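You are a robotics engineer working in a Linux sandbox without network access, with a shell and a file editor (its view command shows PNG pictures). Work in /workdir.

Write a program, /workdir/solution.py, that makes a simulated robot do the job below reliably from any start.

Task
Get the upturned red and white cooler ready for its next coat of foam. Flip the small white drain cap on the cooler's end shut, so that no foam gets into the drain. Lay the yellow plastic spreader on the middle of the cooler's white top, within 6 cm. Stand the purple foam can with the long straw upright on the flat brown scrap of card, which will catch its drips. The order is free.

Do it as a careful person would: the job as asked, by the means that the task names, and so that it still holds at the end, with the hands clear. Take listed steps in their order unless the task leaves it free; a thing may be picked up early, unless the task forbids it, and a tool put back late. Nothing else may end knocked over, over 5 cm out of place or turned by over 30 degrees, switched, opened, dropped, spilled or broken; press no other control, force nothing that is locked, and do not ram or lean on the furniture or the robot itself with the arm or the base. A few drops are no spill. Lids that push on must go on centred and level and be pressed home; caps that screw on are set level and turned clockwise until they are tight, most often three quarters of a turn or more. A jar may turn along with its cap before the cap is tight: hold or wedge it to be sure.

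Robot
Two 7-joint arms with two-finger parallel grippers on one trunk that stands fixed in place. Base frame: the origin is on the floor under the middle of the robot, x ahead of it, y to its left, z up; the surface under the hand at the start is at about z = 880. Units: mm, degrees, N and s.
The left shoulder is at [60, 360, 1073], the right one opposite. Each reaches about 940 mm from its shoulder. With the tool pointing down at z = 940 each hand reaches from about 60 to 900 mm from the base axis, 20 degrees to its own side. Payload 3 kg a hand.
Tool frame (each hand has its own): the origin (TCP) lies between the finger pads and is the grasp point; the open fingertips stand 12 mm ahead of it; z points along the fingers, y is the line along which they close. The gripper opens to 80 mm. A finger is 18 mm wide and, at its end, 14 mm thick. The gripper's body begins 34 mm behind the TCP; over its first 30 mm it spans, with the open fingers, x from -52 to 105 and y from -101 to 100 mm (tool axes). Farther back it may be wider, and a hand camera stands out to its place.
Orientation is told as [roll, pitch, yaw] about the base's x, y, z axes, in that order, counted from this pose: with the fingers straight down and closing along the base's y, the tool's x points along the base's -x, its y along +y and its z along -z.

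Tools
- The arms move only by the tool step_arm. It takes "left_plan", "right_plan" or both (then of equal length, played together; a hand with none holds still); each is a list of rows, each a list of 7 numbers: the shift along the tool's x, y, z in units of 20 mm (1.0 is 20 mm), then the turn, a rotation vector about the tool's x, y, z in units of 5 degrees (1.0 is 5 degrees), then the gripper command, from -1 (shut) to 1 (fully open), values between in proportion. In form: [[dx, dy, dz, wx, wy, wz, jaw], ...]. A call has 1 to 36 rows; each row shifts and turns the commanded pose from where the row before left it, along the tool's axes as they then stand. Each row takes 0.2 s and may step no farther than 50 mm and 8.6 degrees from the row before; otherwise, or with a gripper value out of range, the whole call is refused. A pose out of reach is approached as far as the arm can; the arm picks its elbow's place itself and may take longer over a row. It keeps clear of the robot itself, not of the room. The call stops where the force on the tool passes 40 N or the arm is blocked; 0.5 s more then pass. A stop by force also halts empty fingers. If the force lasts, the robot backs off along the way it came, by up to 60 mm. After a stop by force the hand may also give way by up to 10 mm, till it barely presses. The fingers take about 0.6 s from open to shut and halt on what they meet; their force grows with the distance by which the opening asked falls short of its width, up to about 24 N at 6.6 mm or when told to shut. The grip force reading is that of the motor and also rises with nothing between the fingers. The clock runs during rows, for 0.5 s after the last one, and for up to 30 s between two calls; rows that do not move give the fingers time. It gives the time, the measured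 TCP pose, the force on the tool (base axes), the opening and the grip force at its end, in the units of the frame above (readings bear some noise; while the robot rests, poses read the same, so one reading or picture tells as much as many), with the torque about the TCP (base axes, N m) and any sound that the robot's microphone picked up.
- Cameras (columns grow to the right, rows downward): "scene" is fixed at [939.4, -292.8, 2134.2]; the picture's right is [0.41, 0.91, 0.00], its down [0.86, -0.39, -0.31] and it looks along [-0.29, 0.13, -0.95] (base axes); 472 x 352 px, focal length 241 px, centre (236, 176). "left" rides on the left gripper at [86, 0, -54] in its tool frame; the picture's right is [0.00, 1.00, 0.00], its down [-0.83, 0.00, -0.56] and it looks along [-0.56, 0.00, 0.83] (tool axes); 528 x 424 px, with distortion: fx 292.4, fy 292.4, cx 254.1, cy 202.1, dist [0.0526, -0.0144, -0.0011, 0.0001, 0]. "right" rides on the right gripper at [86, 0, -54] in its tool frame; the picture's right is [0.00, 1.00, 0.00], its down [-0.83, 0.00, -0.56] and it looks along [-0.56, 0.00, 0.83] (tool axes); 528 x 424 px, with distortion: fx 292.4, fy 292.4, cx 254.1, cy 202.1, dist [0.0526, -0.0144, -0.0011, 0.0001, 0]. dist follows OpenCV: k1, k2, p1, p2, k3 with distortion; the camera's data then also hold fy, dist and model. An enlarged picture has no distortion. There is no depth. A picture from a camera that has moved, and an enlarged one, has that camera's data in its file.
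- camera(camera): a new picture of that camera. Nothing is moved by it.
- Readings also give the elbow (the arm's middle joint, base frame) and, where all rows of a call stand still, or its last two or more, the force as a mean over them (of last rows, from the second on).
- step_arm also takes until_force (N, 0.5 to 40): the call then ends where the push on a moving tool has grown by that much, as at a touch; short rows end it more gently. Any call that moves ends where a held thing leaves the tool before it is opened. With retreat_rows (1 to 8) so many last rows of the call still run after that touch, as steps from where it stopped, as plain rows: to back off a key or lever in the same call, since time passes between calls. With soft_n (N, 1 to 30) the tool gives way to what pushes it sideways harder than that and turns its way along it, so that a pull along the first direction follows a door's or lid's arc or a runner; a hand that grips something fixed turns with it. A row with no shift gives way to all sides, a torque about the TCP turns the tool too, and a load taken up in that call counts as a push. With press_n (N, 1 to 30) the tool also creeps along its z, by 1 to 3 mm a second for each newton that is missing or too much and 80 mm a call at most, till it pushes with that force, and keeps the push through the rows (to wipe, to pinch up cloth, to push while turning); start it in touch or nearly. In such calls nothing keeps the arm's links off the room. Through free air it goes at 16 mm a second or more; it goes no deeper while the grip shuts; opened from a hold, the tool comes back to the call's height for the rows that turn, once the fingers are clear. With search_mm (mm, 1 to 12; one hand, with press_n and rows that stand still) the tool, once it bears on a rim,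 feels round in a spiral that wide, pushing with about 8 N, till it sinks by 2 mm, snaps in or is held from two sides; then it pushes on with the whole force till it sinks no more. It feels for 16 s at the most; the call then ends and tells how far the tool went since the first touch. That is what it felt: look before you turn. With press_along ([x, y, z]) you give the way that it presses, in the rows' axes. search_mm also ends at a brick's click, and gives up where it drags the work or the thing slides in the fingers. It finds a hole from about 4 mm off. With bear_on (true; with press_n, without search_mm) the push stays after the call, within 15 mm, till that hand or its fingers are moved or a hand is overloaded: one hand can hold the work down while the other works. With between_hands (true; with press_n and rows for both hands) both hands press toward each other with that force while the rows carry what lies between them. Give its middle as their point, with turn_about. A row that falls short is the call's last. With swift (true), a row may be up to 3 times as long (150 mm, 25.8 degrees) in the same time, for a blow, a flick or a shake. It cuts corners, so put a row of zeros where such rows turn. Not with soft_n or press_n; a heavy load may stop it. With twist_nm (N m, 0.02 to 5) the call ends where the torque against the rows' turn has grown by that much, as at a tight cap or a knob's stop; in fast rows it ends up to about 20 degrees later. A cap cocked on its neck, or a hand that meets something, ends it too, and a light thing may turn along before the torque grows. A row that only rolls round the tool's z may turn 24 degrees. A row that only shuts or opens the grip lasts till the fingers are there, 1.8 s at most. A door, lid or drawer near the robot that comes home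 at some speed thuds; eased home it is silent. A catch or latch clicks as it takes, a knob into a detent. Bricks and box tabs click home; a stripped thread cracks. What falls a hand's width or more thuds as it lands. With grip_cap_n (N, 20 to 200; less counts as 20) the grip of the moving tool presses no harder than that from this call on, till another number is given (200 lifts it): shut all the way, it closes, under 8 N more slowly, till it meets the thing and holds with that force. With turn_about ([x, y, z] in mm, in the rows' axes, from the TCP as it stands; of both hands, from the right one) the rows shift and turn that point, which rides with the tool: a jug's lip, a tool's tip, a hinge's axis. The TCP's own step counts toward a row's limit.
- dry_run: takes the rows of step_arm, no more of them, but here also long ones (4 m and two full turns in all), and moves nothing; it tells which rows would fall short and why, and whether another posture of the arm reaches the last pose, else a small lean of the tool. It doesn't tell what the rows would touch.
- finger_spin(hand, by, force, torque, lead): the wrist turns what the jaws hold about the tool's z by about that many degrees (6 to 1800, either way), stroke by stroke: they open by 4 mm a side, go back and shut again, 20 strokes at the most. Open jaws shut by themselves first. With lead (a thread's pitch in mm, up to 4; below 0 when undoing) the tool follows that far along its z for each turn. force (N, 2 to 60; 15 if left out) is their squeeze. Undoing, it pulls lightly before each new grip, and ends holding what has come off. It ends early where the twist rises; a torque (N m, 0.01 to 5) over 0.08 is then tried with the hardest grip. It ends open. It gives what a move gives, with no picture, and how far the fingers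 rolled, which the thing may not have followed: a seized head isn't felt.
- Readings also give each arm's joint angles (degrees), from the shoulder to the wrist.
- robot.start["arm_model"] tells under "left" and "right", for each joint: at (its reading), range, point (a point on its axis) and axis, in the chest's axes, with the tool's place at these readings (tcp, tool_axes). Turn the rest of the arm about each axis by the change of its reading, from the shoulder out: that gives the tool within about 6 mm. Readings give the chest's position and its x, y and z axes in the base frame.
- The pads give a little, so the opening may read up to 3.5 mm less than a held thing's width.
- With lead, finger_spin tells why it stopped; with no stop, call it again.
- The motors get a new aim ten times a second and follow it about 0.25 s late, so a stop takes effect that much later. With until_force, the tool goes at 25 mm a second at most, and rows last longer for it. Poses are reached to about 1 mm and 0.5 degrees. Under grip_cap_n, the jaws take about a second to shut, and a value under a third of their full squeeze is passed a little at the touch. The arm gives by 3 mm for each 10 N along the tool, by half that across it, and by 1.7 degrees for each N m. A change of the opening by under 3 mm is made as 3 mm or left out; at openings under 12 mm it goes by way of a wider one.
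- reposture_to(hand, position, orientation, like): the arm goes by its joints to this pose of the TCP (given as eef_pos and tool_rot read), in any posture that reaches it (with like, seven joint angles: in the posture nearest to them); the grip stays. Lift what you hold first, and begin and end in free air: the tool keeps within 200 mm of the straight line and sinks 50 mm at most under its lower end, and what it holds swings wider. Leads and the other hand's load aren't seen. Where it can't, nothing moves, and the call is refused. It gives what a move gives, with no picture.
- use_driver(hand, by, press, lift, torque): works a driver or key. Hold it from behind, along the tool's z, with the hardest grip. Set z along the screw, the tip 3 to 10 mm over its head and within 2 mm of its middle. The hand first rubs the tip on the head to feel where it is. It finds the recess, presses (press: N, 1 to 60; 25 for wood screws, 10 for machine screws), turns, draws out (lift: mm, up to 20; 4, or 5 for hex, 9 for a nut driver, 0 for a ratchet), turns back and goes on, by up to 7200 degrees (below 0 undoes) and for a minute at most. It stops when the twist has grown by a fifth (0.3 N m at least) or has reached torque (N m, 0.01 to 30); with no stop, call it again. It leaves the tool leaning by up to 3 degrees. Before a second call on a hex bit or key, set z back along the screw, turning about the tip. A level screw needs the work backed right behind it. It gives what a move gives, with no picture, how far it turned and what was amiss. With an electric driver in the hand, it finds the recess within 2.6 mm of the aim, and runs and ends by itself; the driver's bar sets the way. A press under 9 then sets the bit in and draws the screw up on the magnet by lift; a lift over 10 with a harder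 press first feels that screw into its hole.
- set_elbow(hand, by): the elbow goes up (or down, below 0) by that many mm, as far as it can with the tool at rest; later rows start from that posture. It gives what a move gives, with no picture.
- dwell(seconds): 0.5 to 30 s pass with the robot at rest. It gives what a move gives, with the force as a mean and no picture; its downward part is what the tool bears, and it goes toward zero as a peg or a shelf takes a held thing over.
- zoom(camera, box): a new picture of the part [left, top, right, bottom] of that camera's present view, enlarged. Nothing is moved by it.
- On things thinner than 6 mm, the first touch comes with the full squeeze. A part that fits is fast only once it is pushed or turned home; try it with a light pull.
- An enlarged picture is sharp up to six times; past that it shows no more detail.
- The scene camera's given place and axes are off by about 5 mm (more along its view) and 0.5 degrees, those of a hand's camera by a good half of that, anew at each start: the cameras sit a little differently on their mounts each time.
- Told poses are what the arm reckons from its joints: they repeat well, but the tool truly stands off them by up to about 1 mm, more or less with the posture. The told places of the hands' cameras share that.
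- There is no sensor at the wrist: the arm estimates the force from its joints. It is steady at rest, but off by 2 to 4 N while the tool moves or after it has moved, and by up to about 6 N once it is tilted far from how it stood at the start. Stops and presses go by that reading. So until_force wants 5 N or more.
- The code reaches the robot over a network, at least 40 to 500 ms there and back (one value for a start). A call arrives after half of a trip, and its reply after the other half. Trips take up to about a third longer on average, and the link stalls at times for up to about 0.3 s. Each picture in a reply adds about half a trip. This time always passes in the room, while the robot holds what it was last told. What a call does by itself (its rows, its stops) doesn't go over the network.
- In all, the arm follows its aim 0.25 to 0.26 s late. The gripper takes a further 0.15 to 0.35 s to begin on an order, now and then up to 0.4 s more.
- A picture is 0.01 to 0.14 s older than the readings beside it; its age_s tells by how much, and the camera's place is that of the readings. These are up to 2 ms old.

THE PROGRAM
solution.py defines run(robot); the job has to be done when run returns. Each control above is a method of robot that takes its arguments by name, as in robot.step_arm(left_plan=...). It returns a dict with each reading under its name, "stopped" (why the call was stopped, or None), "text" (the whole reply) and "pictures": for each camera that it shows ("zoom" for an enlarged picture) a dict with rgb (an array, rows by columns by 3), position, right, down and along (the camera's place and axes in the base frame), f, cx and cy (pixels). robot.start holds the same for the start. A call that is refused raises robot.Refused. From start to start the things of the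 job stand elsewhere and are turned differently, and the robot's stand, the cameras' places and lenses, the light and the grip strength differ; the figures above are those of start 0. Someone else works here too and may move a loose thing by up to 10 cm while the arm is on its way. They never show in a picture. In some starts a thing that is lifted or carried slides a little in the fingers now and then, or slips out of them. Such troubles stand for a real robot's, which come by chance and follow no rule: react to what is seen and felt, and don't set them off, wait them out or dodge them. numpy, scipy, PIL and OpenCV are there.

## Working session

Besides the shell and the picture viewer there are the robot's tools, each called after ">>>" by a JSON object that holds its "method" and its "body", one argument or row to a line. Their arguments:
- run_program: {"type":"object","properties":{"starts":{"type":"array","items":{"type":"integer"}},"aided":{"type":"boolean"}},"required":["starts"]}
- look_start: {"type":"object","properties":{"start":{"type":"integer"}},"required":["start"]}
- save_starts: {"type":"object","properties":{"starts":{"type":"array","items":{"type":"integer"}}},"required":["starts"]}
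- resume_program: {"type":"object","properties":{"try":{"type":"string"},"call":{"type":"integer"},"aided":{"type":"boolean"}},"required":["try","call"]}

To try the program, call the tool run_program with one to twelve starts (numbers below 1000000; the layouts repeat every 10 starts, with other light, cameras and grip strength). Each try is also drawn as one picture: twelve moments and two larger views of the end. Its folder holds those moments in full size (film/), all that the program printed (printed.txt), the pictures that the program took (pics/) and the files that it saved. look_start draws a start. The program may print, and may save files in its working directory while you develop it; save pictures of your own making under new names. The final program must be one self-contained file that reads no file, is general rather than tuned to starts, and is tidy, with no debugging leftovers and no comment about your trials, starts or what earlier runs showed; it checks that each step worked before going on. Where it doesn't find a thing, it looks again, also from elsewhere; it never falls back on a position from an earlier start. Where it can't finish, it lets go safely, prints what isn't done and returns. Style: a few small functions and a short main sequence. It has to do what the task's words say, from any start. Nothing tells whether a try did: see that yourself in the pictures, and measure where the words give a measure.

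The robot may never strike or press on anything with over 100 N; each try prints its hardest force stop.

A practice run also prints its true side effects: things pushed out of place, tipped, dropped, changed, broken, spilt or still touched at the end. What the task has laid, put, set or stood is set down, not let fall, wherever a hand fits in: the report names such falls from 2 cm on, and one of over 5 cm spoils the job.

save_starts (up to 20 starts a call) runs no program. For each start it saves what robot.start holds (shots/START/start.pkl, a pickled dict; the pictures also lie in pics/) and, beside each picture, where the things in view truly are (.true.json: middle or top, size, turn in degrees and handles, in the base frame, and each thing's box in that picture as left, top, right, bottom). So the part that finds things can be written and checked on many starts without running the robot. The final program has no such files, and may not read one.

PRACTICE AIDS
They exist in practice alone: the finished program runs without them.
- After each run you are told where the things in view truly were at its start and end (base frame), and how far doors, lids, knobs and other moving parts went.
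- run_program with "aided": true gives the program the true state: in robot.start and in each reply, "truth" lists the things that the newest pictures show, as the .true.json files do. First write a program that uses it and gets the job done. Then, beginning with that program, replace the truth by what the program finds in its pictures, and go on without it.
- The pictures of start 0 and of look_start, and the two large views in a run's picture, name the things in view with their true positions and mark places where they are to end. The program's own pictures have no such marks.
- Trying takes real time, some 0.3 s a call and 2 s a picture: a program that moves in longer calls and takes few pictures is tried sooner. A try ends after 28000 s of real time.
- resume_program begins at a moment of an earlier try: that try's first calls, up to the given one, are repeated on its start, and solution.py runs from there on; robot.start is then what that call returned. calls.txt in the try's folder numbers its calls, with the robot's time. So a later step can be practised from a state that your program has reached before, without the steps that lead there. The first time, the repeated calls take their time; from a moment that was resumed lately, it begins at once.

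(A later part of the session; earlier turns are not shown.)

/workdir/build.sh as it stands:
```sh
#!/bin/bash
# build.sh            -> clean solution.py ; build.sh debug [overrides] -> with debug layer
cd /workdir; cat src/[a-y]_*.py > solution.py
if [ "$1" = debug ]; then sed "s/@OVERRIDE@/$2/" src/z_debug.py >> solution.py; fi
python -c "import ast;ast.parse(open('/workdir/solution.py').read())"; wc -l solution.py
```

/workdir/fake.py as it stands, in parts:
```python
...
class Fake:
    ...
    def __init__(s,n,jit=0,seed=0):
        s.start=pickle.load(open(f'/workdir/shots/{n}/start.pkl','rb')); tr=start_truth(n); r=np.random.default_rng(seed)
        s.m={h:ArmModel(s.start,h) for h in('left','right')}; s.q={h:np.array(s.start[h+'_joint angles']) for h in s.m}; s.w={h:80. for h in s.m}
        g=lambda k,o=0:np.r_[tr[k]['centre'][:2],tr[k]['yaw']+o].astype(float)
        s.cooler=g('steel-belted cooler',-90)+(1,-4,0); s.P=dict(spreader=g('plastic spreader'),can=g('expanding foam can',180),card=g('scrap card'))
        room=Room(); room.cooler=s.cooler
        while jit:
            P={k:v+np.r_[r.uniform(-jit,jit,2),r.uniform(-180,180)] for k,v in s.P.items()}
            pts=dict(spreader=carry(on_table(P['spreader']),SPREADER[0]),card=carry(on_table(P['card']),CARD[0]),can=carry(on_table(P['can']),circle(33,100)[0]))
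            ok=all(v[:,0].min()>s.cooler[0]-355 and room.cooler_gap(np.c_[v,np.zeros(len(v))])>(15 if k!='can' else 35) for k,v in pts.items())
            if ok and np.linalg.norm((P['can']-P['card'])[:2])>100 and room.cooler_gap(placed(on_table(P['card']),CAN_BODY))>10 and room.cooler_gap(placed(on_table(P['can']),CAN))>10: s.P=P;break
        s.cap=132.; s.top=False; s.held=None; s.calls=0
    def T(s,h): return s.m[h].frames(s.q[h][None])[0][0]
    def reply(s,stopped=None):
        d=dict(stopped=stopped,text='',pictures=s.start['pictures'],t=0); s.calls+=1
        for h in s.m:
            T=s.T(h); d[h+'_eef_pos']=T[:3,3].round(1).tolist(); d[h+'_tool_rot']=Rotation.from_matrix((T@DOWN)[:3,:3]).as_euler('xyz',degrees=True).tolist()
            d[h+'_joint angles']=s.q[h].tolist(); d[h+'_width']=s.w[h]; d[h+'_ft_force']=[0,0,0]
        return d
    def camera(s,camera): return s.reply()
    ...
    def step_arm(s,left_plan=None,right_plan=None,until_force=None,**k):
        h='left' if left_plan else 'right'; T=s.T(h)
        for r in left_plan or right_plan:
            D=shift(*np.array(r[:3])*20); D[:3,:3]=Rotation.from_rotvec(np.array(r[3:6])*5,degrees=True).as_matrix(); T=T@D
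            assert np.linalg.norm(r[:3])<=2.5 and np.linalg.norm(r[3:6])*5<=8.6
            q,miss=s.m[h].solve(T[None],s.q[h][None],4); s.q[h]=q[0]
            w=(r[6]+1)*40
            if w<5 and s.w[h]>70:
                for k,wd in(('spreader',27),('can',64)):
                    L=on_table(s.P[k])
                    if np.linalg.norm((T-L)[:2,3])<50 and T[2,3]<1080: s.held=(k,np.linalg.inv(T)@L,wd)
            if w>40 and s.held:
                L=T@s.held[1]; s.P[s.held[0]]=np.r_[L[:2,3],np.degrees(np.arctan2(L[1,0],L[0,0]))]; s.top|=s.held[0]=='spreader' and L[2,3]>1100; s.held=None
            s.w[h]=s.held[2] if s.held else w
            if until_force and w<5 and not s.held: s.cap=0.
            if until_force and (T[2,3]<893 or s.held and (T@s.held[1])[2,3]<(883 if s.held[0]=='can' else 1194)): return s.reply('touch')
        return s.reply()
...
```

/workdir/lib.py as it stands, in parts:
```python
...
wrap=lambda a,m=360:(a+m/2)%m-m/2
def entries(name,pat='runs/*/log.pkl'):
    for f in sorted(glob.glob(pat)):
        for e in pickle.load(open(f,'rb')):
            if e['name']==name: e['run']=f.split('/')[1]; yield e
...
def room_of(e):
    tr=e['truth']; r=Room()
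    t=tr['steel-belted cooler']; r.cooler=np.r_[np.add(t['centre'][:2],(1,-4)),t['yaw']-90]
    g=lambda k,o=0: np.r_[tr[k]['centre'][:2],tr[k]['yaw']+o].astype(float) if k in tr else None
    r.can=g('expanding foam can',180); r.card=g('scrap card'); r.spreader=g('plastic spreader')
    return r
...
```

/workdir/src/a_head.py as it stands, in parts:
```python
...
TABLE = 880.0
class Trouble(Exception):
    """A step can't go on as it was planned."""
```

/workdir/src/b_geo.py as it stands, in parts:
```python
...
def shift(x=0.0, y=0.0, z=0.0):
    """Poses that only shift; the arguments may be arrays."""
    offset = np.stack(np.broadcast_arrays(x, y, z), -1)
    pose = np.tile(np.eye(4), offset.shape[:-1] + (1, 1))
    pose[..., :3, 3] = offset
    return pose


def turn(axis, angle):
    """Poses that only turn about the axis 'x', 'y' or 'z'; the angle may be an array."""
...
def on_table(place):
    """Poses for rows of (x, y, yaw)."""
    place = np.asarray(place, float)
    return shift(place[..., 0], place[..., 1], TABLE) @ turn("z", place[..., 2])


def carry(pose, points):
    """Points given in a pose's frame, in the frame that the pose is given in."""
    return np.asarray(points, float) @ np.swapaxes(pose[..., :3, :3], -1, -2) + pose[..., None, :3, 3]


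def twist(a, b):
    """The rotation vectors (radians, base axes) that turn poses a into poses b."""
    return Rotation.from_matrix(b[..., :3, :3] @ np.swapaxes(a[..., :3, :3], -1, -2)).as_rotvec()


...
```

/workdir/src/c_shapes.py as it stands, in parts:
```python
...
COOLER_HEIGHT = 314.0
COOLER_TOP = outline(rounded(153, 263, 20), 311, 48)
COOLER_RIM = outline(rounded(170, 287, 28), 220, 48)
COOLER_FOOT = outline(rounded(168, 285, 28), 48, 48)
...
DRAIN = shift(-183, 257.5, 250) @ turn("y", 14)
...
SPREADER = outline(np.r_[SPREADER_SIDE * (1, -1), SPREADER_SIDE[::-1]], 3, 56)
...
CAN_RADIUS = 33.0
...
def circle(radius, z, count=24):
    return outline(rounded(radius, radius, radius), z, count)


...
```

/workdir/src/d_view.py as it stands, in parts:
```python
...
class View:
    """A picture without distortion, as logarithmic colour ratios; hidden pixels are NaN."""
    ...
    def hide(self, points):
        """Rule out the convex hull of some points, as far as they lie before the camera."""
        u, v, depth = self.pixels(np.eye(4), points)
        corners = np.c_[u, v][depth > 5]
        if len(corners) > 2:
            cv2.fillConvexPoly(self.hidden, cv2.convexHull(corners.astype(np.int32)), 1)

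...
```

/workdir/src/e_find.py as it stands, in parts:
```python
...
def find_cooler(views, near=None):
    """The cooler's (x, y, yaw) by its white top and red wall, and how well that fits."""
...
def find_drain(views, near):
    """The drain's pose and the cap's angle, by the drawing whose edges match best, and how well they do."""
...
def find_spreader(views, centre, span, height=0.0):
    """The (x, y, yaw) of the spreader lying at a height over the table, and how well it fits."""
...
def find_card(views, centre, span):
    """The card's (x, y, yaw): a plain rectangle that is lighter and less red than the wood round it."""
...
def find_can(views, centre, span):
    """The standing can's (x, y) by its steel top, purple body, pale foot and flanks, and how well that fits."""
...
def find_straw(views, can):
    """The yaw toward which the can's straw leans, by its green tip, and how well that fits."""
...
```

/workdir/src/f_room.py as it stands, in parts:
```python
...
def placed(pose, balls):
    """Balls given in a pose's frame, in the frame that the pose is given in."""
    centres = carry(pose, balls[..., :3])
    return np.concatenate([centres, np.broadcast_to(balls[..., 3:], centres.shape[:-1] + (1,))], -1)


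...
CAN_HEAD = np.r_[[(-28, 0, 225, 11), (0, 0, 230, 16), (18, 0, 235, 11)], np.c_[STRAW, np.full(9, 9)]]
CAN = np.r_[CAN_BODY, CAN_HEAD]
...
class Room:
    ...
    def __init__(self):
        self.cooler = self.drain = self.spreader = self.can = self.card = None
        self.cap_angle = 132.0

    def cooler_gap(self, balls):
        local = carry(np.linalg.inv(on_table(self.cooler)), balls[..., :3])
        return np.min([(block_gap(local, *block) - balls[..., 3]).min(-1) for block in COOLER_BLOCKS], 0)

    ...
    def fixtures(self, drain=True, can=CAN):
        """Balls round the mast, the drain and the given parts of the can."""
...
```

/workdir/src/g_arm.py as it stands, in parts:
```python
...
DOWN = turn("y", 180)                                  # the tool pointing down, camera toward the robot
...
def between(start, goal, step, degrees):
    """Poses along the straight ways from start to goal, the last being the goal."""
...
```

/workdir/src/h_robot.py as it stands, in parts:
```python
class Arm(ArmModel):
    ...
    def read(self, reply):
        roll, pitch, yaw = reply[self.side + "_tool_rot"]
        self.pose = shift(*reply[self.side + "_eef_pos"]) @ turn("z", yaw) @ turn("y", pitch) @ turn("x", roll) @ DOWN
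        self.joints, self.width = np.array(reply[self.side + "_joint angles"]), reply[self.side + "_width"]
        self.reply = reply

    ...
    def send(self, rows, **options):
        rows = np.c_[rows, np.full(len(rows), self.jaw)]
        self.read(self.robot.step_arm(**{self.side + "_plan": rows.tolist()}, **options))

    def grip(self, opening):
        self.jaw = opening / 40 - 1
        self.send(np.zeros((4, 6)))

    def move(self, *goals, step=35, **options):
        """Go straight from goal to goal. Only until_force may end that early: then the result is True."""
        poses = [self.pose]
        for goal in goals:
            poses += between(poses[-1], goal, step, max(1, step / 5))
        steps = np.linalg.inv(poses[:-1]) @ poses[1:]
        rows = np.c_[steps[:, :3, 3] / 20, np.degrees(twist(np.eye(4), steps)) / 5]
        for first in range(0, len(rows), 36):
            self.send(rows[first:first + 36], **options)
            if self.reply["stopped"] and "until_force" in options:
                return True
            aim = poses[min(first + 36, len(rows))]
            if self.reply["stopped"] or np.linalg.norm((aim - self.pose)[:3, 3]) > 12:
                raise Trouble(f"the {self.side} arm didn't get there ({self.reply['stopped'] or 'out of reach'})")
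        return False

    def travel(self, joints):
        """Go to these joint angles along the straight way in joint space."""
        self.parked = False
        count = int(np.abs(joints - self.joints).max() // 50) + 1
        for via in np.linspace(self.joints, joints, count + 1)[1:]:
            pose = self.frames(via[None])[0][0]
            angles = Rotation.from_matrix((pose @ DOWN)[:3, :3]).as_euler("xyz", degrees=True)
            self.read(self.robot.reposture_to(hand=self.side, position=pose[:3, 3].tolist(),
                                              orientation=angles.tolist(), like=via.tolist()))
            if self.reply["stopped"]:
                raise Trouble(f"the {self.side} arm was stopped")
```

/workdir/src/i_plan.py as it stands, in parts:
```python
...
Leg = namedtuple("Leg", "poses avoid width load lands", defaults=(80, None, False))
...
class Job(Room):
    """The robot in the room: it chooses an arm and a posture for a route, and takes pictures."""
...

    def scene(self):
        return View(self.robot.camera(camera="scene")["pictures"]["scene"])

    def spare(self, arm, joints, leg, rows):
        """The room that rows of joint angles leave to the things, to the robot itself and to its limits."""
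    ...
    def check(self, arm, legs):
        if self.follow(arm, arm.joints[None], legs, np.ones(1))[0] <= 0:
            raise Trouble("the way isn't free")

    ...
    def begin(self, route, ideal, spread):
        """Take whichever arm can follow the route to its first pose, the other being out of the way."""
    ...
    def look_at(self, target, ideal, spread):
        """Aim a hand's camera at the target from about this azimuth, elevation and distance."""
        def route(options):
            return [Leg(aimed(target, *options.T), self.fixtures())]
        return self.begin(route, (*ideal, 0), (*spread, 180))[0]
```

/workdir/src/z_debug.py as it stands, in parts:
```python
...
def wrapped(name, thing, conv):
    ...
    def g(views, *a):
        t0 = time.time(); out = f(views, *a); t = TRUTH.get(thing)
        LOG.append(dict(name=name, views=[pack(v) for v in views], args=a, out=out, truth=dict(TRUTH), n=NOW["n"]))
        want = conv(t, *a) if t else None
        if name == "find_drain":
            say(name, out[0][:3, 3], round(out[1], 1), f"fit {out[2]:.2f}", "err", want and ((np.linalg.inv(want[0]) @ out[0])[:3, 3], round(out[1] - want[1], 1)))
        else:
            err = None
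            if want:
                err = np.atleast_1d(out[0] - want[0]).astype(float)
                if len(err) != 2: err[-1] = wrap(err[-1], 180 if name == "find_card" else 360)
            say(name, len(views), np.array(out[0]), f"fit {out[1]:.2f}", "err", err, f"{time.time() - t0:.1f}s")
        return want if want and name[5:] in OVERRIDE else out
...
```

```bash
cd /workdir && sed -n '/\[ 3[5-9] /,/\[ 7[0-2] /p' runs/008_start0/printed.txt | cut -c1-200 | head -90
```

```text
[ 35   71.4] find_spreader 1 [ 450.8 -288.5    2.1] fit 0.22 err [ -70.2   38.5 -117.9] 0.1s
[ 36   74.9] step r [531.0, -347.7, 1043.5] F [1.6, 0.2, 0.9] w 79.9 rows 10 
[ 37   74.9] find_spreader 1 [ 520.1 -327.3  119.5] fit 0.86 err [-0.9 -0.3 -0.5] 0.1s
[ 38   77.1] step r [531.1, -348.6, 924.8] F [0.5, 0.3, 1.4] w 79.9 rows 5 
[ 39   77.1] find_spreader 1 [ 521.6 -329.6  120.3] fit 0.59 err [ 0.6 -2.6  0.3] 0.1s
[ 40   81.6] step r [531.6, -349.5, 894.3] F [0.4, -0.1, 1.4] w 79.9 rows 21 stopped in row 17 (right hand): the force on the tool changed by as mu
[ 41   82.5] step r [531.4, -349.7, 895.6] F [0.6, 0.0, 0.9] w 79.9 rows 1 
[ 42   84.7] step r [531.3, -349.8, 895.6] F [0.5, -0.1, 0.9] w 29.1 rows 4 
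[ 43   86.0]    TRUTH plastic spreader [520.0, -327.0, 884.0] -> [521.0, -330.0, 884.0] 118.0 0 None
[ 43   86.0] step r [531.2, -349.3, 972.5] F [0.9, 0.2, 0.3] w 0.0 rows 14 stopped in row 4 (right hand): the held thing left the tool; the comma
[ 44   88.2] step r [531.0, -348.8, 972.9] F [0.8, 0.2, 0.5] w 79.8 rows 4 
[ 45   90.7] step r [530.0, -349.1, 1270.5] F [1.0, 0.5, -0.4] w 79.8 rows 9 
lay_spreader: the right arm didn't get there (stopped in row 4 (right hand): the held thing left the tool; the commanded pose is now the measured one)
[ 48   90.7] find_spreader 3 [ 616.6 -333.3  114.9] fit 0.20 err [95.6 -3.3 -3.1] 0.4s
[ 51   90.7] find_spreader 3 [ 525.7 -328.7  116.4] fit 0.24 err [ 4.7  1.3 -1.6] 1.2s
[ 51   90.7] plan lay_spreader right [[ -20.1   -2.2   25.2   -0.4 -150.6   16. ]] [ -16.6  -23.1   21.9  115.6  -15.    76.  -111.2] room [17.3] 4.9s
[ 52  100.3] repo r [532.2, -346.2, 1274.5] F [0.1, 0.3, -1.1] w 79.8 dq 2 
[ 53  100.3] find_spreader 1 [ 521.2 -328.3  118.2] fit 0.65 err [0.2 1.7 0.2] 0.1s
[ 54  103.6] step r [532.4, -347.2, 1045.6] F [-0.7, 1.1, 1.5] w 79.8 rows 10 
[ 55  103.6] find_spreader 1 [ 520.7 -330.9  118.3] fit 0.91 err [-0.3 -0.9  0.3] 0.1s
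[ 56  105.7] step r [532.0, -346.6, 923.6] F [-0.8, 1.8, 0.8] w 79.8 rows 5 
[ 57  105.7] find_spreader 1 [ 522.5 -334.   118.5] fit 0.64 err [ 1.5 -4.   0.5] 0.1s
[ 58  110.3] step r [532.5, -347.6, 894.8] F [-0.2, 1.1, 0.7] w 79.8 rows 20 stopped in row 17 (right hand): the force on the tool changed by as mu
[ 59  111.1] step r [532.3, -347.5, 896.3] F [-0.3, 1.3, 0.3] w 79.8 rows 1 
[ 60  113.2]    TRUTH plastic spreader [521.0, -330.0, 884.0] -> [534.0, -349.0, 884.0] 118.0 0 None
[ 60  113.2] step r [532.5, -347.1, 897.3] F [-0.4, 1.7, 2.9] w 24.2 rows 4 
[ 61  116.7]    TRUTH plastic spreader [534.0, -349.0, 884.0] -> [533.0, -348.0, 1230.0] 118.0 0 None
[ 61  116.7] step r [531.8, -346.2, 1243.7] F [-0.4, 1.1, -0.7] w 24.1 rows 14 
[ 62  121.5]    TRUTH plastic spreader [533.0, -348.0, 1230.0] -> [826.0, -108.0, 1225.0] -151.0 0 None
[ 62  121.5] step r [824.0, -111.1, 1238.2] F [0.2, -0.4, 0.3] w 24.1 rows 19 
[ 63  125.4]    TRUTH plastic spreader [826.0, -108.0, 1225.0] -> [826.0, -108.0, 1198.0] -151.0 0 None
[ 63  125.4] step r [823.7, -110.7, 1211.6] F [1.1, 0.1, 3.1] w 24.1 rows 20 stopped in row 16 (right hand): the force on the tool changed by as mu
[ 64  127.5] step r [823.7, -110.7, 1211.5] F [1.4, 0.2, 2.2] w 79.8 rows 4 
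[ 65  128.7] step r [791.0, -128.9, 1292.4] F [1.1, 0.4, 2.1] w 79.8 rows 3 
[ 68  128.7] find_spreader 3 [ 825.7 -110.1 -151.4] fit 1.00 err [-0.3 -2.1 -0.4] 0.5s
[ 68  128.7] plan Job.look_at right [[ 20.2  44.6 473.9 107.4]] [  58.3   -5.5  -10.9  122.3  -96.8   -8.4 -138.6] room [30.] 1.0s
[ 69  132.8] repo r [688.7, 74.2, 1316.7] F [0.8, 1.0, 3.2] w 79.8 dq 1 
[ 70  134.9] repo r [379.3, 157.3, 1199.0] F [0.8, -0.7, 4.0] w 79.8 dq 4 
```

```bash
cd /workdir && grep -h "TRUTH plastic" runs/009*/log.txt runs/008*/printed.txt | grep -v "12[0-9][0-9].0\|119[0-9].0" | cut -c1-150; cat > t27.py <<'E'
from lib import *
last=None
for e in entries('find_spreader'):
    r=room_of(e)
    if e['truth']['plastic spreader']['centre'][2]>900: continue
    loc=np.linalg.inv(on_table(r.cooler))@on_table(r.spreader)
    pts=carry(on_table(r.spreader),SPREADER[0])
    key=(e['run'],*(r.spreader[:2]//15))
    if key!=last: print(e['run'],e['n'],'cooler',r.cooler,'local',loc[:2,3],round(wrap(r.spreader[2]-r.cooler[2])),'gap',round(r.cooler_gap(np.c_[pts,np.zeros(len(pts))])),'edge',round(pts[:,0].min()-r.cooler[0]), 'card',r.card-r.cooler,'can',r.can-r.cooler)
    last=key
E
python t27.py
```

```text
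[ 38   77.5]    TRUTH plastic spreader [521.0, -327.0, 884.0] -> [541.0, -377.0, 884.0] 119.0 0 None
[ 39   77.5]    TRUTH plastic spreader [541.0, -377.0, 884.0] -> [551.0, -401.0, 884.0] 119.0 0 None
[ 43   86.2]    TRUTH plastic spreader [551.0, -401.0, 884.0] -> [548.0, -415.0, 884.0] 120.0 0 None
[ 41   88.8]    TRUTH plastic spreader [431.0, -86.0, 884.0] -> [419.0, -87.0, 884.0] 91.0 0 None
[ 39   79.8]    TRUTH plastic spreader [610.0, -262.0, 884.0] -> [619.0, -206.0, 884.0] 158.0 0 None
[ 56  102.8]    TRUTH plastic spreader [619.0, -206.0, 884.0] -> [624.0, -214.0, 884.0] 158.0 0 None
[ 45   95.4]    TRUTH plastic spreader [474.0, -145.0, 884.0] -> [477.0, -143.0, 884.0] -48.0 0 None
[ 38   79.0]    TRUTH plastic spreader [481.0, -207.0, 884.0] -> [471.0, -203.0, 884.0] -93.0 0 None
[ 36   79.0]    TRUTH plastic spreader [342.0, -131.0, 884.0] -> [349.0, -181.0, 884.0] -53.0 0 None
[ 37   79.0]    TRUTH plastic spreader [349.0, -181.0, 884.0] -> [353.0, -210.0, 884.0] -53.0 0 None
[ 41   87.8]    TRUTH plastic spreader [353.0, -210.0, 884.0] -> [345.0, -217.0, 884.0] -48.0 0 None
[ 39   76.9]    TRUTH plastic spreader [421.0, -152.0, 884.0] -> [416.0, -150.0, 884.0] 65.0 0 None
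[ 35   84.7]    TRUTH plastic spreader [484.0, -311.0, 884.0] -> [494.0, -253.0, 884.0] 173.0 0 None
[ 36   84.7]    TRUTH plastic spreader [494.0, -253.0, 884.0] -> [496.0, -242.0, 884.0] 173.0 0 None
[ 52  115.7]    TRUTH plastic spreader [496.0, -242.0, 884.0] -> [496.0, -239.0, 884.0] 174.0 0 None
[ 37   88.0]    TRUTH plastic spreader [409.0, -159.0, 884.0] -> [438.0, -189.0, 884.0] -103.0 0 None
[ 38   88.0]    TRUTH plastic spreader [438.0, -189.0, 884.0] -> [447.0, -198.0, 884.0] -101.0 0 None
[ 42   98.2]    TRUTH plastic spreader [447.0, -198.0, 884.0] -> [449.0, -199.0, 884.0] -102.0 0 None
[ 43   86.0]    TRUTH plastic spreader [520.0, -327.0, 884.0] -> [521.0, -330.0, 884.0] 118.0 0 None
[ 60  113.2]    TRUTH plastic spreader [521.0, -330.0, 884.0] -> [534.0, -349.0, 884.0] 118.0 0 None
[ 44  104.3]    TRUTH plastic spreader [474.0, -145.0, 884.0] -> [478.0, -142.0, 884.0] -49.0 0 None
008_start0 26 cooler [ 821. -118.   16.] local [-346.  -118.2] 104 gap 133 edge -369 card [-291.  355.  -97.] can [-192.  408.  172.]
008_start3 29 cooler [770.  32.  16.] local [-333.3  -88.6] -62 gap 85 edge -356 card [-279.  189.  -83.] can [-319.  372.  237.]
009_start100 27 cooler [ 821. -118.   16.] local [-346.  -118.2] 104 gap 133 edge -369 card [-291.  355.  -97.] can [-192.  408.  172.]
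009_start100 39 cooler [ 821. -118.   16.] local [-337.5 -197.6] 103 gap 131 edge -338 card [-291.  355.  -97.] can [-192.  408.  172.]
009_start101 27 cooler [ 720. -118.   16.] local [-269.   110.4] 80 gap 37 edge -334 card [-204.  437.   73.] can [-305.  418.   73.]
009_start102 27 cooler [ 870. -168.   16.] local [-275.8  -18.7] 142 gap 29 edge -344 card [-261.  329.  -97.] can [-294.  463.  324.]
009_start102 40 cooler [ 870. -168.   16.] local [-251.8   32.7] 142 gap 5 edge -335 card [-261.  329.  -97.] can [-294.  463.  324.]
009_start103 31 cooler [770.  31.  16.] local [-333.   -87.6] -62 gap 85 edge -356 card [-279.  190.  -83.] can [-319.  373.  237.]
009_start104 27 cooler [ 770. -168.   16.] local [-288.6   42.2] -108 gap 72 edge -330 card [-226.  323.  156.] can [-247.  484.  130.]
009_start105 27 cooler [ 620. -118.   16.] local [-270.8   64.1] -69 gap 29 edge -332 card [-238.  351.  134.] can [-236.  470.  321.]
009_start105 37 cooler [ 620. -118.   16.] local [-282.   -14.8] -69 gap 40 edge -321 card [-238.  351.  134.] can [-236.  470.  321.]
009_start106 26 cooler [670. -68.  16.] local [-327.3  -82. ] -53 gap 72 edge -358 card [-286.  285.   94.] can [-282.  445.   51.]
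009_start107 26 cooler [720. -18.  16.] local [-324.4  -46.4] 52 gap 67 edge -338 card [-307.  295.  -17.] can [-273.  505.  338.]
009_start108 27 cooler [ 770. -168.   16.] local [-314.3  -58.6] 157 gap 61 edge -366 card [-232.  463. -191.] can [-314.  362.  -10.]
009_start108 36 cooler [ 770. -168.   16.] local [-283.8    4.4] 157 gap 30 edge -354 card [-232.  463. -191.] can [-314.  362.  -10.]
009_start109 27 cooler [720. -18.  16.] local [-337.8  -49.8] -123 gap 107 edge -369 card [-286.  336.  -56.] can [-228.  481.  309.]
009_start109 38 cooler [720. -18.  16.] local [-312.   -97.8] -117 gap 87 edge -325 card [-286.  336.  -56.] can [-228.  481.  309.]
```

```bash
cd /workdir && cat > src/j_see.py <<'E'
# ---------------------------------------------------------------- looking

def table_views(job, arms):
    """Fresh views for flat things on the table, with what the cooler and the can hide ruled out."""
    views = [arm.view() for arm in arms]
    for view in views:
        view.hide(carry(on_table(job.cooler), np.r_[COOLER_TOP[0], COOLER_RIM[0], COOLER_FOOT[0]]))
        view.hide(carry(on_table(job.can), np.r_[circle(CAN_RADIUS + 2, 0)[0], circle(CAN_RADIUS + 2, 205)[0]]))
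    return views


def work_area(job):
    """The centre and the half sizes of the table within reach."""
    return np.array((job.cooler[0] - 180, 50)), (230, 640)


def see_cooler(job):
    """Find the cooler, drawing the hands back for a wider view if need be."""
    pictures = job.robot.start["pictures"]
    views = [View(pictures["scene"])] + [arm.view(pictures[arm.side]) for arm in job.arms]
    for _ in range(4):
        place, fit = find_cooler(views)
        if fit > 0.08:
            job.cooler = find_cooler(views[1:], place)[0]
            job.drain = on_table(job.cooler) @ DRAIN
            return
        for arm in job.arms:
            arm.move(shift(x=-30, z=30) @ arm.pose)
        views = [View(job.robot.camera(camera="scene")["pictures"]["scene"])] + [arm.view() for arm in job.arms]
    raise Trouble("the cooler wasn't found")


def seek(job, spot, name, likely):
    """Look at a likely place, from various sides, and in between all over the table, till spot(job) finds its thing."""
    x = job.cooler[0] - 280
    for attempt, target in enumerate((likely, likely, (x, 370), (x, -270), likely, (x, 50), job.cooler, (x, 560))):
        height = COOLER_HEIGHT if job.cooler_gap(np.array([(*target[:2], TABLE, 0)])) < 0 else 60
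        azimuth = job.random.uniform(-30, 70) if attempt else 30
        job.look_at((*target[:2], TABLE + height), (azimuth, 45, 480), (25, 8, 70))
        if spot(job):
            return
    raise Trouble(f"the {name} wasn't found")


def spot_can(job, arms=None):
    """Look for the can with both hands, or with the given ones near its last place."""
    views = [arm.view() for arm in arms or job.arms]
    place, fit = find_can(views, *((job.can, (130, 130)) if arms else work_area(job)))
    yaw, straw_fit = find_straw(views, place)
    if straw_fit < 0.5 and job.can is not None and (arms or np.linalg.norm(place - job.can[:2]) < 12):
        yaw, straw_fit = job.can[2], 1
    if fit > 0.35 and straw_fit >= 0.5:
        job.can = np.r_[place, yaw]
        return True
    return False


def spot_card(job):
    """Look for the card; less of it needs to show where it was last seen, as the can may stand on it."""
    views = table_views(job, job.arms)
    place, fit = find_card(views, *work_area(job))
    found = fit > 0.33
    if not found and job.card is not None:
        place, fit = find_card(views, job.card, (10, 10))
        found = fit > 0.15
    if found:
        job.card = place
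    return found


def spot_spreader(job, arms=None):
    """Look for the spreader on the table and on the cooler, or with the given hands near its last place."""
    areas = {COOLER_HEIGHT: (job.cooler, (240, 300)), 0: work_area(job)}
    for height, area in ({job.spreader_height: (job.spreader, (130, 130))} if arms else areas).items():
        views = [arm.view() for arm in arms or job.arms] if height else table_views(job, arms or job.arms)
        place, fit = find_spreader(views, *area, height)
        if fit > 0.45:
            job.spreader, job.spreader_height = place, height
            return True
    return False


E
cat > src/k_steps.py <<'E'
# ---------------------------------------------------------------- handling

def close_in(job, arm, route, options, spot):
    """Go along the first two legs of a route, looking after each move and following the thing if it has moved."""
    stage = 1
    for _ in range(8):
        legs = route(options)
        job.check(arm, legs[stage:])
        arm.move(legs[stage].poses[0], step=25)
        if not (spot(job, [arm]) or spot(job, job.arms)):
            raise Trouble("it is out of sight")
        legs = route(options)
        goal = legs[stage].poses[0]
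        if np.linalg.norm((goal - arm.pose)[:3, 3]) < 6 and np.linalg.norm(twist(goal, arm.pose)) < 0.1:
            if stage == 2:
                return [leg.poses[0] for leg in legs[3:]]
            stage = 2
    raise Trouble("it keeps moving")


def touch_down(arm, pose):
    """Lower the hand till it, or what it holds, bears on something; that is expected at this pose's height."""
    for over, step in ((7, 2), (-8, 1), (-8, 1)):
        if arm.pose[2, 3] > pose[2, 3] + 3:
            arm.move(shift(z=pose[2, 3] + over - arm.pose[2, 3]) @ arm.pose, step=step, until_force=6)


def transfer(arm, width, take, lifted, over, put, step):
    """Grip a thing of this width, carry it and set it down; where that is barred, it is put back."""
    def holds():
        return abs(arm.width - width) < 10

    arm.grip(0)
    try:
        for pose in (lifted, over):
            if not holds():
                raise Trouble("it isn't in the fingers")
            arm.move(pose, step=step)
        touch_down(arm, put)
    except Trouble:
        if holds():
            arm.move(lifted, step=step)
            touch_down(arm, take)
        raise
    finally:
        arm.grip(80)


# ---------------------------------------------------------------- the three steps

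def cap_is_shut(job):
    for _ in range(3):
        target, yaw = job.drain[:3, 3], job.cooler[2]
        views = [job.look_at(target, (yaw, elevation, 190), spread).view()
                 for elevation, spread in ((30, (20, 10, 20)), (82, (40, 6, 20)))]
        drain, angle, fit = find_drain(views, job.drain)
        if fit > 0.45:
            job.drain, job.cap_angle = drain, angle
            return angle < 6
        job.cooler = find_cooler([arm.view() for arm in job.arms] + views[:1], job.cooler)[0]
        job.drain = on_table(job.cooler) @ DRAIN
    raise Trouble("the drain wasn't found")


def shut_cap(job):
    """Sweep the cap round its hinge with the edge of the shut fingers."""
    arc = carry(turn("z", -np.linspace(135, 8, 68)), [(-7, -26, 0)])[:, 0]
    path = np.r_[[(-80, 42, 50), (-70, 42, 0), (-12, 42, 0)], arc, arc[-1] + [(5, 0, 0), (-60, 0, 0), (-60, 0, 50)]]

    def route(options, path=path[[0, 2, 20, 40, -4, -1]]):
        pitch, yaw = options.T
        hand = turn("z", job.cooler[2] + yaw) @ turn("y", -pitch) @ DOWN @ shift(9, 14, -12)
        return [Leg(shift(*place) @ hand, job.fixtures(drain=index == 0), 0 if index else 80)
                for index, place in enumerate(carry(job.drain, path))]

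    arm, options = job.begin(route, (56, 0), (12, 20))
    _, ready, beside, *sweep, pressed, clear, above = (leg.poses[0] for leg in route(options, path))
    arm.grip(0)
    try:
        arm.move(ready, beside, step=15)
        arm.move(sweep[0], step=2, until_force=18)
        arm.move(*sweep[1:], step=2.5, until_force=18)
        if "click" not in arm.reply["text"]:
            arm.move(pressed, step=0.5, until_force=7)
    finally:
        arm.move(clear, above, step=15)
        arm.grip(80)


def spreader_is_laid(job):
    if not spot_spreader(job):
        in_front = carry(on_table(job.cooler), [(-300, -40, 0)])[0]
        seek(job, spot_spreader, "spreader", in_front if job.spreader is None else job.spreader)
    return job.spreader_height > 0 and np.linalg.norm(job.spreader[:2] - job.cooler[:2]) < 45


def fingertips_down(tilt):
    """Hand poses, tilted in the plane of the fingers, whose fingertips just reach the origin's height."""
    return shift(z=12 * np.cos(np.radians(tilt)) + 9 * np.abs(np.sin(np.radians(tilt)))) @ DOWN @ turn("y", tilt)


def draw_out_spreader(job):
    """Slide the spreader away from the cooler's wall under the shut fingertips."""
    away = shift(*-65 * on_table(job.cooler)[:3, 0])

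    def route(options):
        along, yaw, tilt = options.T
        place = on_table(job.spreader) @ shift(along, 0, 8) @ turn("z", job.cooler[2] - job.spreader[2] + yaw)
        press = place @ fingertips_down(tilt)
        path = (shift(z=380) @ press, shift(z=30) @ press, press, away @ press, shift(z=380) @ away @ press)
        return [Leg(poses, job.fixtures(), 0 if index else 80, lands=index > 0) for index, poses in enumerate(path)]

    arm, options = job.begin(route, (-15, 0, -10), (45, 40, 15))
    _, above, press, *_ = (leg.poses[0] for leg in route(options))
    arm.grip(0)
    try:
        arm.move(above, step=25)
        touch_down(arm, press)
        arm.move(away @ arm.pose, step=4, press_n=6)
    finally:
        arm.move(shift(z=TABLE + 390 - arm.pose[2, 3]) @ arm.pose)
        arm.grip(80)


def lay_spreader(job):
    """Take the spreader by the neck of its handle from above, and lay it on the middle of the cooler."""
    def route(options):
        along, across, tilt, flip, yaw, short = options.T
        hold = shift(along) @ turn("z", 180 * (flip > 0)) @ fingertips_down(tilt)
        take = shift(z=job.spreader_height) @ on_table(job.spreader) @ shift(y=across) @ hold
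        put = shift(job.cooler[0] - short, job.cooler[1], TABLE + COOLER_HEIGHT) @ turn("z", yaw) @ hold
        rise = COOLER_HEIGHT + 35 - job.spreader_height
        path = [(shift(z=max(rise + 30, 160)) @ take, 80), (shift(z=150) @ take, 80), (shift(z=30) @ take, 80), (take, 80),
                (shift(z=rise) @ take, 30), (shift(z=30) @ put, 30), (put, 30), (put @ shift(z=-90), 80)]
        return [Leg(poses, job.fixtures(), width, lands=index > 0) for index, (poses, width) in enumerate(path)]

    try:
        arm, options = job.begin(route, (-5, 0, 8, 0, 0, 12), (6, 14, 35, 1, 180, 16))
    except Trouble:
        if job.spreader_height or job.cooler_gap(np.array([(*job.spreader[:2], TABLE, 0)])) > 120:
            raise
        return draw_out_spreader(job)
    try:
        take, lifted, over, put, _ = close_in(job, arm, route, options, spot_spreader)
        touch_down(arm, take)
        transfer(arm, 27, take, lifted, over, put, step=25)
    finally:
        if arm.pose[2, 3] < TABLE + COOLER_HEIGHT:
            arm.move(shift(z=TABLE + 390 - arm.pose[2, 3]) @ arm.pose)
        else:
            arm.move(arm.pose @ shift(z=-90))


def can_is_on_card(job):
    seek(job, spot_can, "can", job.can)
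    if not spot_card(job):
        seek(job, spot_card, "card", job.can if job.card is None else job.card)
    offset = np.linalg.inv(on_table(job.card)) @ on_table(job.can)
    return abs(offset[0, 3]) < 25 and abs(offset[1, 3]) < 14


def stand_can(job):
    """Take the can from the side with a level hand, and stand it on the middle of the card."""
    def route(options):
        azimuth, back, swing = options.T
        hold = turn("y", 90) @ turn("z", 180) @ shift(z=-5)
        take = shift(*job.can[:2], TABLE + 150) @ turn("z", azimuth) @ hold
        put = shift(*job.card[:2], TABLE + 153) @ turn("z", azimuth + swing) @ hold
        load = placed(np.linalg.inv(take) @ on_table(job.can), CAN)
        whole, head, free = (job.fixtures(can=parts) for parts in (CAN, CAN_HEAD, CAN[:0]))
        behind = shift(z=-back)
        return [Leg(shift(z=260) @ take @ behind @ turn("y", -30), whole), Leg(take @ behind, whole),
                Leg(take @ shift(z=-50), whole), Leg(take, head), Leg(shift(z=32) @ take, free, 66, load),
                Leg(shift(z=29) @ put, free, 66, load), Leg(put, free, 80, load),
                Leg(put @ behind, free), Leg(shift(z=260) @ put @ behind @ turn("y", -30), free)]

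    arm, options = job.begin(route, (20, 115, 0), (130, 35, 120))
    spot_can(job, job.arms)
    try:
        take, lifted, over, put, *_ = close_in(job, arm, route, options, spot_can)
        arm.move(take, step=12)
        transfer(arm, 64, take, lifted, over, put, step=7)
        job.can = np.r_[job.card[:2], job.can[2] + options[0, 2]]
    finally:
        back = arm.pose @ shift(z=-options[0, 1])
        arm.move(back, step=15)
        arm.move(shift(z=260) @ back @ turn("y", -30))


# ---------------------------------------------------------------- the job

STEPS = {"shut the drain cap": (cap_is_shut, shut_cap),
         "lay the spreader on the cooler": (spreader_is_laid, lay_spreader),
         "stand the can on the card": (can_is_on_card, stand_can)}


def see_to(job, name):
    """Do a step till the pictures show that it is done; False if that never comes."""
    is_done, do = STEPS[name]
    for attempts_left in range(7, -1, -1):
        try:
            if is_done(job):
                return True
            if attempts_left:
                do(job)
        except (Trouble, job.robot.Refused) as trouble:
            print(f"Trying to {name}: {trouble}")
    return False


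def run(robot):
    job = Job(robot)
    try:
        see_cooler(job)
        seek(job, spot_can, "can", (job.cooler[0] - 280, 370))
    except (Trouble, robot.Refused) as trouble:
        print(f"Nothing is done: {trouble}")
        return
    done = [name for name in STEPS if see_to(job, name)]
    undone = [name for name in STEPS if name not in done or not see_to(job, name)]
    print("Not done: " + "; ".join(undone) if undone else "All done.")
E
python - <<'E'
s=open('/workdir/src/f_room.py').read()
s=s.replace("        self.cap_angle = 132.0\n","        self.cap_angle, self.spreader_height = 132.0, 0.0\n")
open('/workdir/src/f_room.py','w').write(s)
s=open('/workdir/src/i_plan.py').read()
s=s.replace('''    def scene(self):
        return View(self.robot.camera(camera="scene")["pictures"]["scene"])

''','')
open('/workdir/src/i_plan.py','w').write(s)
s=open('/workdir/src/h_robot.py').read()
a=s.index('    def move('); b=s.index('    def travel(')
s=s[:a]+'''    def move(self, *goals, step=35, **options):
        """Go straight from goal to goal; only a touch that until_force asks for may end that early."""
        poses = [self.pose]
        for goal in goals:
            poses += between(poses[-1], goal, step, max(1, step / 5))
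        steps = np.linalg.inv(poses[:-1]) @ poses[1:]
        rows = np.c_[steps[:, :3, 3] / 20, np.degrees(twist(np.eye(4), steps)) / 5]
        for first in range(0, len(rows), 36):
            self.send(rows[first:first + 36], **options)
            stopped, aim = self.reply["stopped"], poses[min(first + 36, len(rows))]
            if stopped and "until_force" in options and "left the tool" not in stopped:
                return
            if stopped or np.linalg.norm((aim - self.pose)[:3, 3]) > 12:
                raise Trouble(f"the {self.side} arm didn't get there ({stopped or 'out of reach'})")

'''+s[b:]
open('/workdir/src/h_robot.py','w').write(s)
E
grep -n "orientation\|as_euler" src/*.py
```

```text
src/h_robot.py:56:            angles = Rotation.from_matrix((pose @ DOWN)[:3, :3]).as_euler("xyz", degrees=True)
src/h_robot.py:58:                                              orientation=angles.tolist(), like=via.tolist()))
```

```bash
cd /workdir && python - <<'E'
s=open('src/j_see.py').read()
a=s.index('def spot_can('); b=s.index('def spot_card(')
s=s[:a]+'''def spot_can(job, arms=None):
    """Look for the can with both hands, or with the given ones near its last place."""
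    views = {arm: arm.view() for arm in job.arms}
    area = (job.can, (130, 130)) if arms else work_area(job)
    place, fit = find_can([views[arm] for arm in arms or job.arms], *area)
    yaw, straw_fit = find_straw(views.values(), place)
    if job.can is not None and np.linalg.norm(place - job.can[:2]) < 12 and (arms or straw_fit < 0.5):
        yaw, straw_fit = job.can[2], 1.0
    found = fit > 0.35 and straw_fit >= 0.5
    if found:
        job.can = np.r_[place, yaw]
    return found


'''+s[b:]
open('src/j_see.py','w').write(s)
s=open('src/k_steps.py').read()
a=s.index('STEPS = {')
s=s[:a]+'''CAP_STEP = "shut the drain cap", cap_is_shut, shut_cap
SPREADER_STEP = "lay the spreader on the cooler", spreader_is_laid, lay_spreader
CAN_STEP = "stand the can on the card", can_is_on_card, stand_can


def see_to(job, name, is_done, do):
    """Do a step till the pictures show that it is done; False if that never comes."""
    for attempts_left in range(7, -1, -1):
        try:
            if is_done(job):
                return True
            if attempts_left:
                do(job)
        except (Trouble, job.robot.Refused) as trouble:
            print(f"Trying to {name}: {trouble}")
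    return False


def run(robot):
    job = Job(robot)
    try:
        see_cooler(job)
        seek(job, spot_can, "can", (job.cooler[0] - 280, 370))
    except (Trouble, robot.Refused) as trouble:
        print(f"Nothing is done: {trouble}")
        return
    # The spreader lies loose while the can is moved, so it is checked once more at the end.
    done = {step[0]: see_to(job, *step) for step in (CAP_STEP, SPREADER_STEP, CAN_STEP, SPREADER_STEP)}
    undone = [name for name in done if not done[name]]
    print("Not done: " + "; ".join(undone) if undone else "All done.")
'''
open('src/k_steps.py','w').write(s)
s=open('src/z_debug.py').read()
s=s.replace("t0 = time.time(); out = f(views, *a);","views = list(views); t0 = time.time(); out = f(views, *a);")
open('src/z_debug.py','w').write(s)
s=open('fake.py').read()
s=s.replace("(15 if k!='can' else 35)","(4 if k!='can' else 35)")
s=s.replace("            w=(r[6]+1)*40\n","            w=(r[6]+1)*40\n            if 'press_n' in k: s.P['spreader'][:2]+=(T@D-T)[:2,3]\n")
s=s.replace("T[2,3]<893 or","T[2,3]<(893 if w>5 else 901) or")
open('fake.py','w').write(s)
E
./build.sh debug ""; export OMP_NUM_THREADS=1; (timeout 550 python fake.py 70 21 24 25 22 31 34 > f1.txt 2>&1 &  timeout 550 python fake.py 70 35 20 23 26 27 28 > f2.txt 2>&1; wait); grep -h "=====\|NONE\|TROUBLE\|done\|Error\|draw_out\|real\|Trying" f1.txt f2.txt | cut -c1-220
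```

```text
1037 solution.py
===== 1 21 [ 720. -119.   16.] {'spreader': array([419.1, -27.7,  88.7]), 'can': array([423.3, 282.1, 189.9]), 'card': array([494. , 362.1,  50. ])}
All done.
[ 77    0.0] real 22
===== 4 24 [ 770. -169.   16.] {'spreader': array([ 513.3, -200.3, -258.8]), 'can': array([482.7, 315.6,  49.3]), 'card': array([569.9, 187.9, 342.1])}
[106    0.0] plan lay_spreader right NONE room None 3.0s
[106    0.0] plan lay_spreader right NONE room None 7.6s
[109    0.0] plan lay_spreader left NONE room None 1.3s
[109    0.0] plan lay_spreader left NONE room None 2.0s
[109    0.0] plan lay_spreader right NONE room None 13.1s
[109    0.0] TROUBLE neither arm has room for it
[109    0.0] plan draw_out_spreader right [[-19.6  17.9 -11.6]] [ 90.8 -41.9 -50.2 110.5 -33.3  86.6  10.2] room [29.8] 4.4s
All done.
[172    0.0] real 78
===== 5 25 [ 620. -119.   16.] {'spreader': array([ 358.1, -172.2,    9. ]), 'can': array([348.3, 399.1, 413.3]), 'card': array([443. , 222.9,  28.3])}
[223    0.0] plan stand_can right NONE room None 1.0s
[223    0.0] plan stand_can right NONE room None 1.5s
[226    0.0] plan stand_can left NONE room None 2.5s
[226    0.0] plan stand_can left NONE room None 3.1s
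[226    0.0] plan stand_can right NONE room None 3.0s
[226    0.0] TROUBLE neither arm has room for it
Trying to stand the can on the card: neither arm has room for it
[232    0.0] plan stand_can right NONE room None 1.1s
[232    0.0] plan stand_can right NONE room None 1.5s
[234    0.0] plan stand_can left NONE room None 1.9s
[234    0.0] plan stand_can left NONE room None 2.8s
[234    0.0] plan stand_can right NONE room None 2.4s
[234    0.0] TROUBLE neither arm has room for it
Trying to stand the can on the card: neither arm has room for it
[240    0.0] plan stand_can right NONE room None 1.2s
[240    0.0] plan stand_can right NONE room None 2.2s
[242    0.0] plan stand_can left NONE room None 2.9s
[242    0.0] plan stand_can left NONE room None 3.5s
[242    0.0] plan stand_can right NONE room None 3.4s
[242    0.0] TROUBLE neither arm has room for it
Trying to stand the can on the card: neither arm has room for it
[248    0.0] plan stand_can right NONE room None 2.5s
[248    0.0] plan stand_can right NONE room None 3.1s
[250    0.0] plan stand_can left NONE room None 2.3s
[250    0.0] plan stand_can left NONE room None 3.6s
[250    0.0] plan stand_can right NONE room None 2.6s
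[250    0.0] TROUBLE neither arm has room for it
Trying to stand the can on the card: neither arm has room for it
[256    0.0] plan stand_can right NONE room None 0.3s
[256    0.0] plan stand_can right NONE room None 1.8s
[258    0.0] plan stand_can left NONE room None 1.9s
[258    0.0] plan stand_can left NONE room None 2.7s
[258    0.0] plan stand_can right NONE room None 2.8s
[258    0.0] TROUBLE neither arm has room for it
Trying to stand the can on the card: neither arm has room for it
[264    0.0] plan stand_can right NONE room None 1.2s
[264    0.0] plan stand_can right NONE room None 1.7s
[266    0.0] plan stand_can left NONE room None 3.6s
[266    0.0] plan stand_can left NONE room None 2.8s
[266    0.0] plan stand_can right NONE room None 2.4s
[266    0.0] TROUBLE neither arm has room for it
Trying to stand the can on the card: neither arm has room for it
[272    0.0] plan stand_can right NONE room None 1.2s
[272    0.0] plan stand_can right NONE room None 1.7s
[275    0.0] plan stand_can left NONE room None 1.8s
[275    0.0] plan stand_can left NONE room None 3.8s
[275    0.0] plan stand_can right NONE room None 2.1s
[275    0.0] TROUBLE neither arm has room for it
Trying to stand the can on the card: neither arm has room for it
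Not done: stand the can on the card
[283    0.0] real 195
===== 2 22 [ 870. -168.   16.] {'spreader': array([ 598.7, -319.8,   44.9]), 'can': array([583.2, 317.2, 169.5]), 'card': array([671. , 191. ,  -0.9])}
[312    0.0] plan lay_spreader right NONE room None 2.3s
[312    0.0] plan lay_spreader right NONE room None 5.0s
[315    0.0] plan lay_spreader left NONE room None 0.3s
[315    0.0] plan lay_spreader left NONE room None 0.7s
All done.
[367    0.0] real 236
===== 1 31 [ 720. -119.   16.] {'spreader': array([457.1, -92.9, 253. ]), 'can': array([451.9, 238.6, -69. ]), 'card': array([580.9, 272.4, 111.5])}
[399    0.0] plan lay_spreader right NONE room None 4.2s
[399    0.0] plan lay_spreader right NONE room None 5.3s
[401    0.0] plan lay_spreader left NONE room None 3.7s
[401    0.0] plan lay_spreader left NONE room None 6.6s
[401    0.0] plan lay_spreader right NONE room None 7.7s
[401    0.0] TROUBLE neither arm has room for it
[401    0.0] plan draw_out_spreader right [[ 30.  -19.6  -6.1]] [-41.9 -41.4  49.6 109.   29.7  93.3   8.4] room [29.8] 3.3s
All done.
[464    0.0] real 293
===== 4 34 [ 770. -169.   16.] {'spreader': array([ 488.9, -253.8, -257.6]), 'can': array([565.1, 320.7, 297.3]), 'card': array([521.5, 175.7,  53.9])}
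All done.
[544    0.0] real 314
===== 5 35 [ 620. -119.   16.] {'spreader': array([ 322.2, -167.4,  -73.4]), 'can': array([453.5, 327.7, 490. ]), 'card': array([348.4, 262. , 218.1])}
All done.
[ 78    0.0] real 21
===== 0 20 [ 820. -119.   16.] {'spreader': array([ 575.5, -311.5,   40.7]), 'can': array([580.7, 285.1,  69.1]), 'card': array([ 529.6,  176.9, -255. ])}
All done.
[161    0.0] real 42
===== 3 23 [770.  31.  16.] {'spreader': array([ 539.7, -147.4, -121.1]), 'can': array([457.1, 454.6, 116.4]), 'card': array([468.7, 217.7, -89. ])}
All done.
[246    0.0] real 64
===== 6 26 [670. -69.  16.] {'spreader': array([ 424.8, -167.5, -195.3]), 'can': array([371.7, 388.2, 143.4]), 'card': array([426.4, 281.1, 265.6])}
All done.
[323    0.0] real 90
===== 7 27 [720. -18.  16.] {'spreader': array([ 461.5, -158.9,  120.9]), 'can': array([502.3, 421.1, 298.2]), 'card': array([ 450.9,  291.2, -140.9])}
All done.
[403    0.0] real 113
===== 8 28 [ 770. -169.   16.] {'spreader': array([ 522.9, -334.9,  287.5]), 'can': array([500.3, 134.2, 172.5]), 'card': array([ 516.1,  249.8, -167.9])}
All done.
[484    0.0] real 139
```

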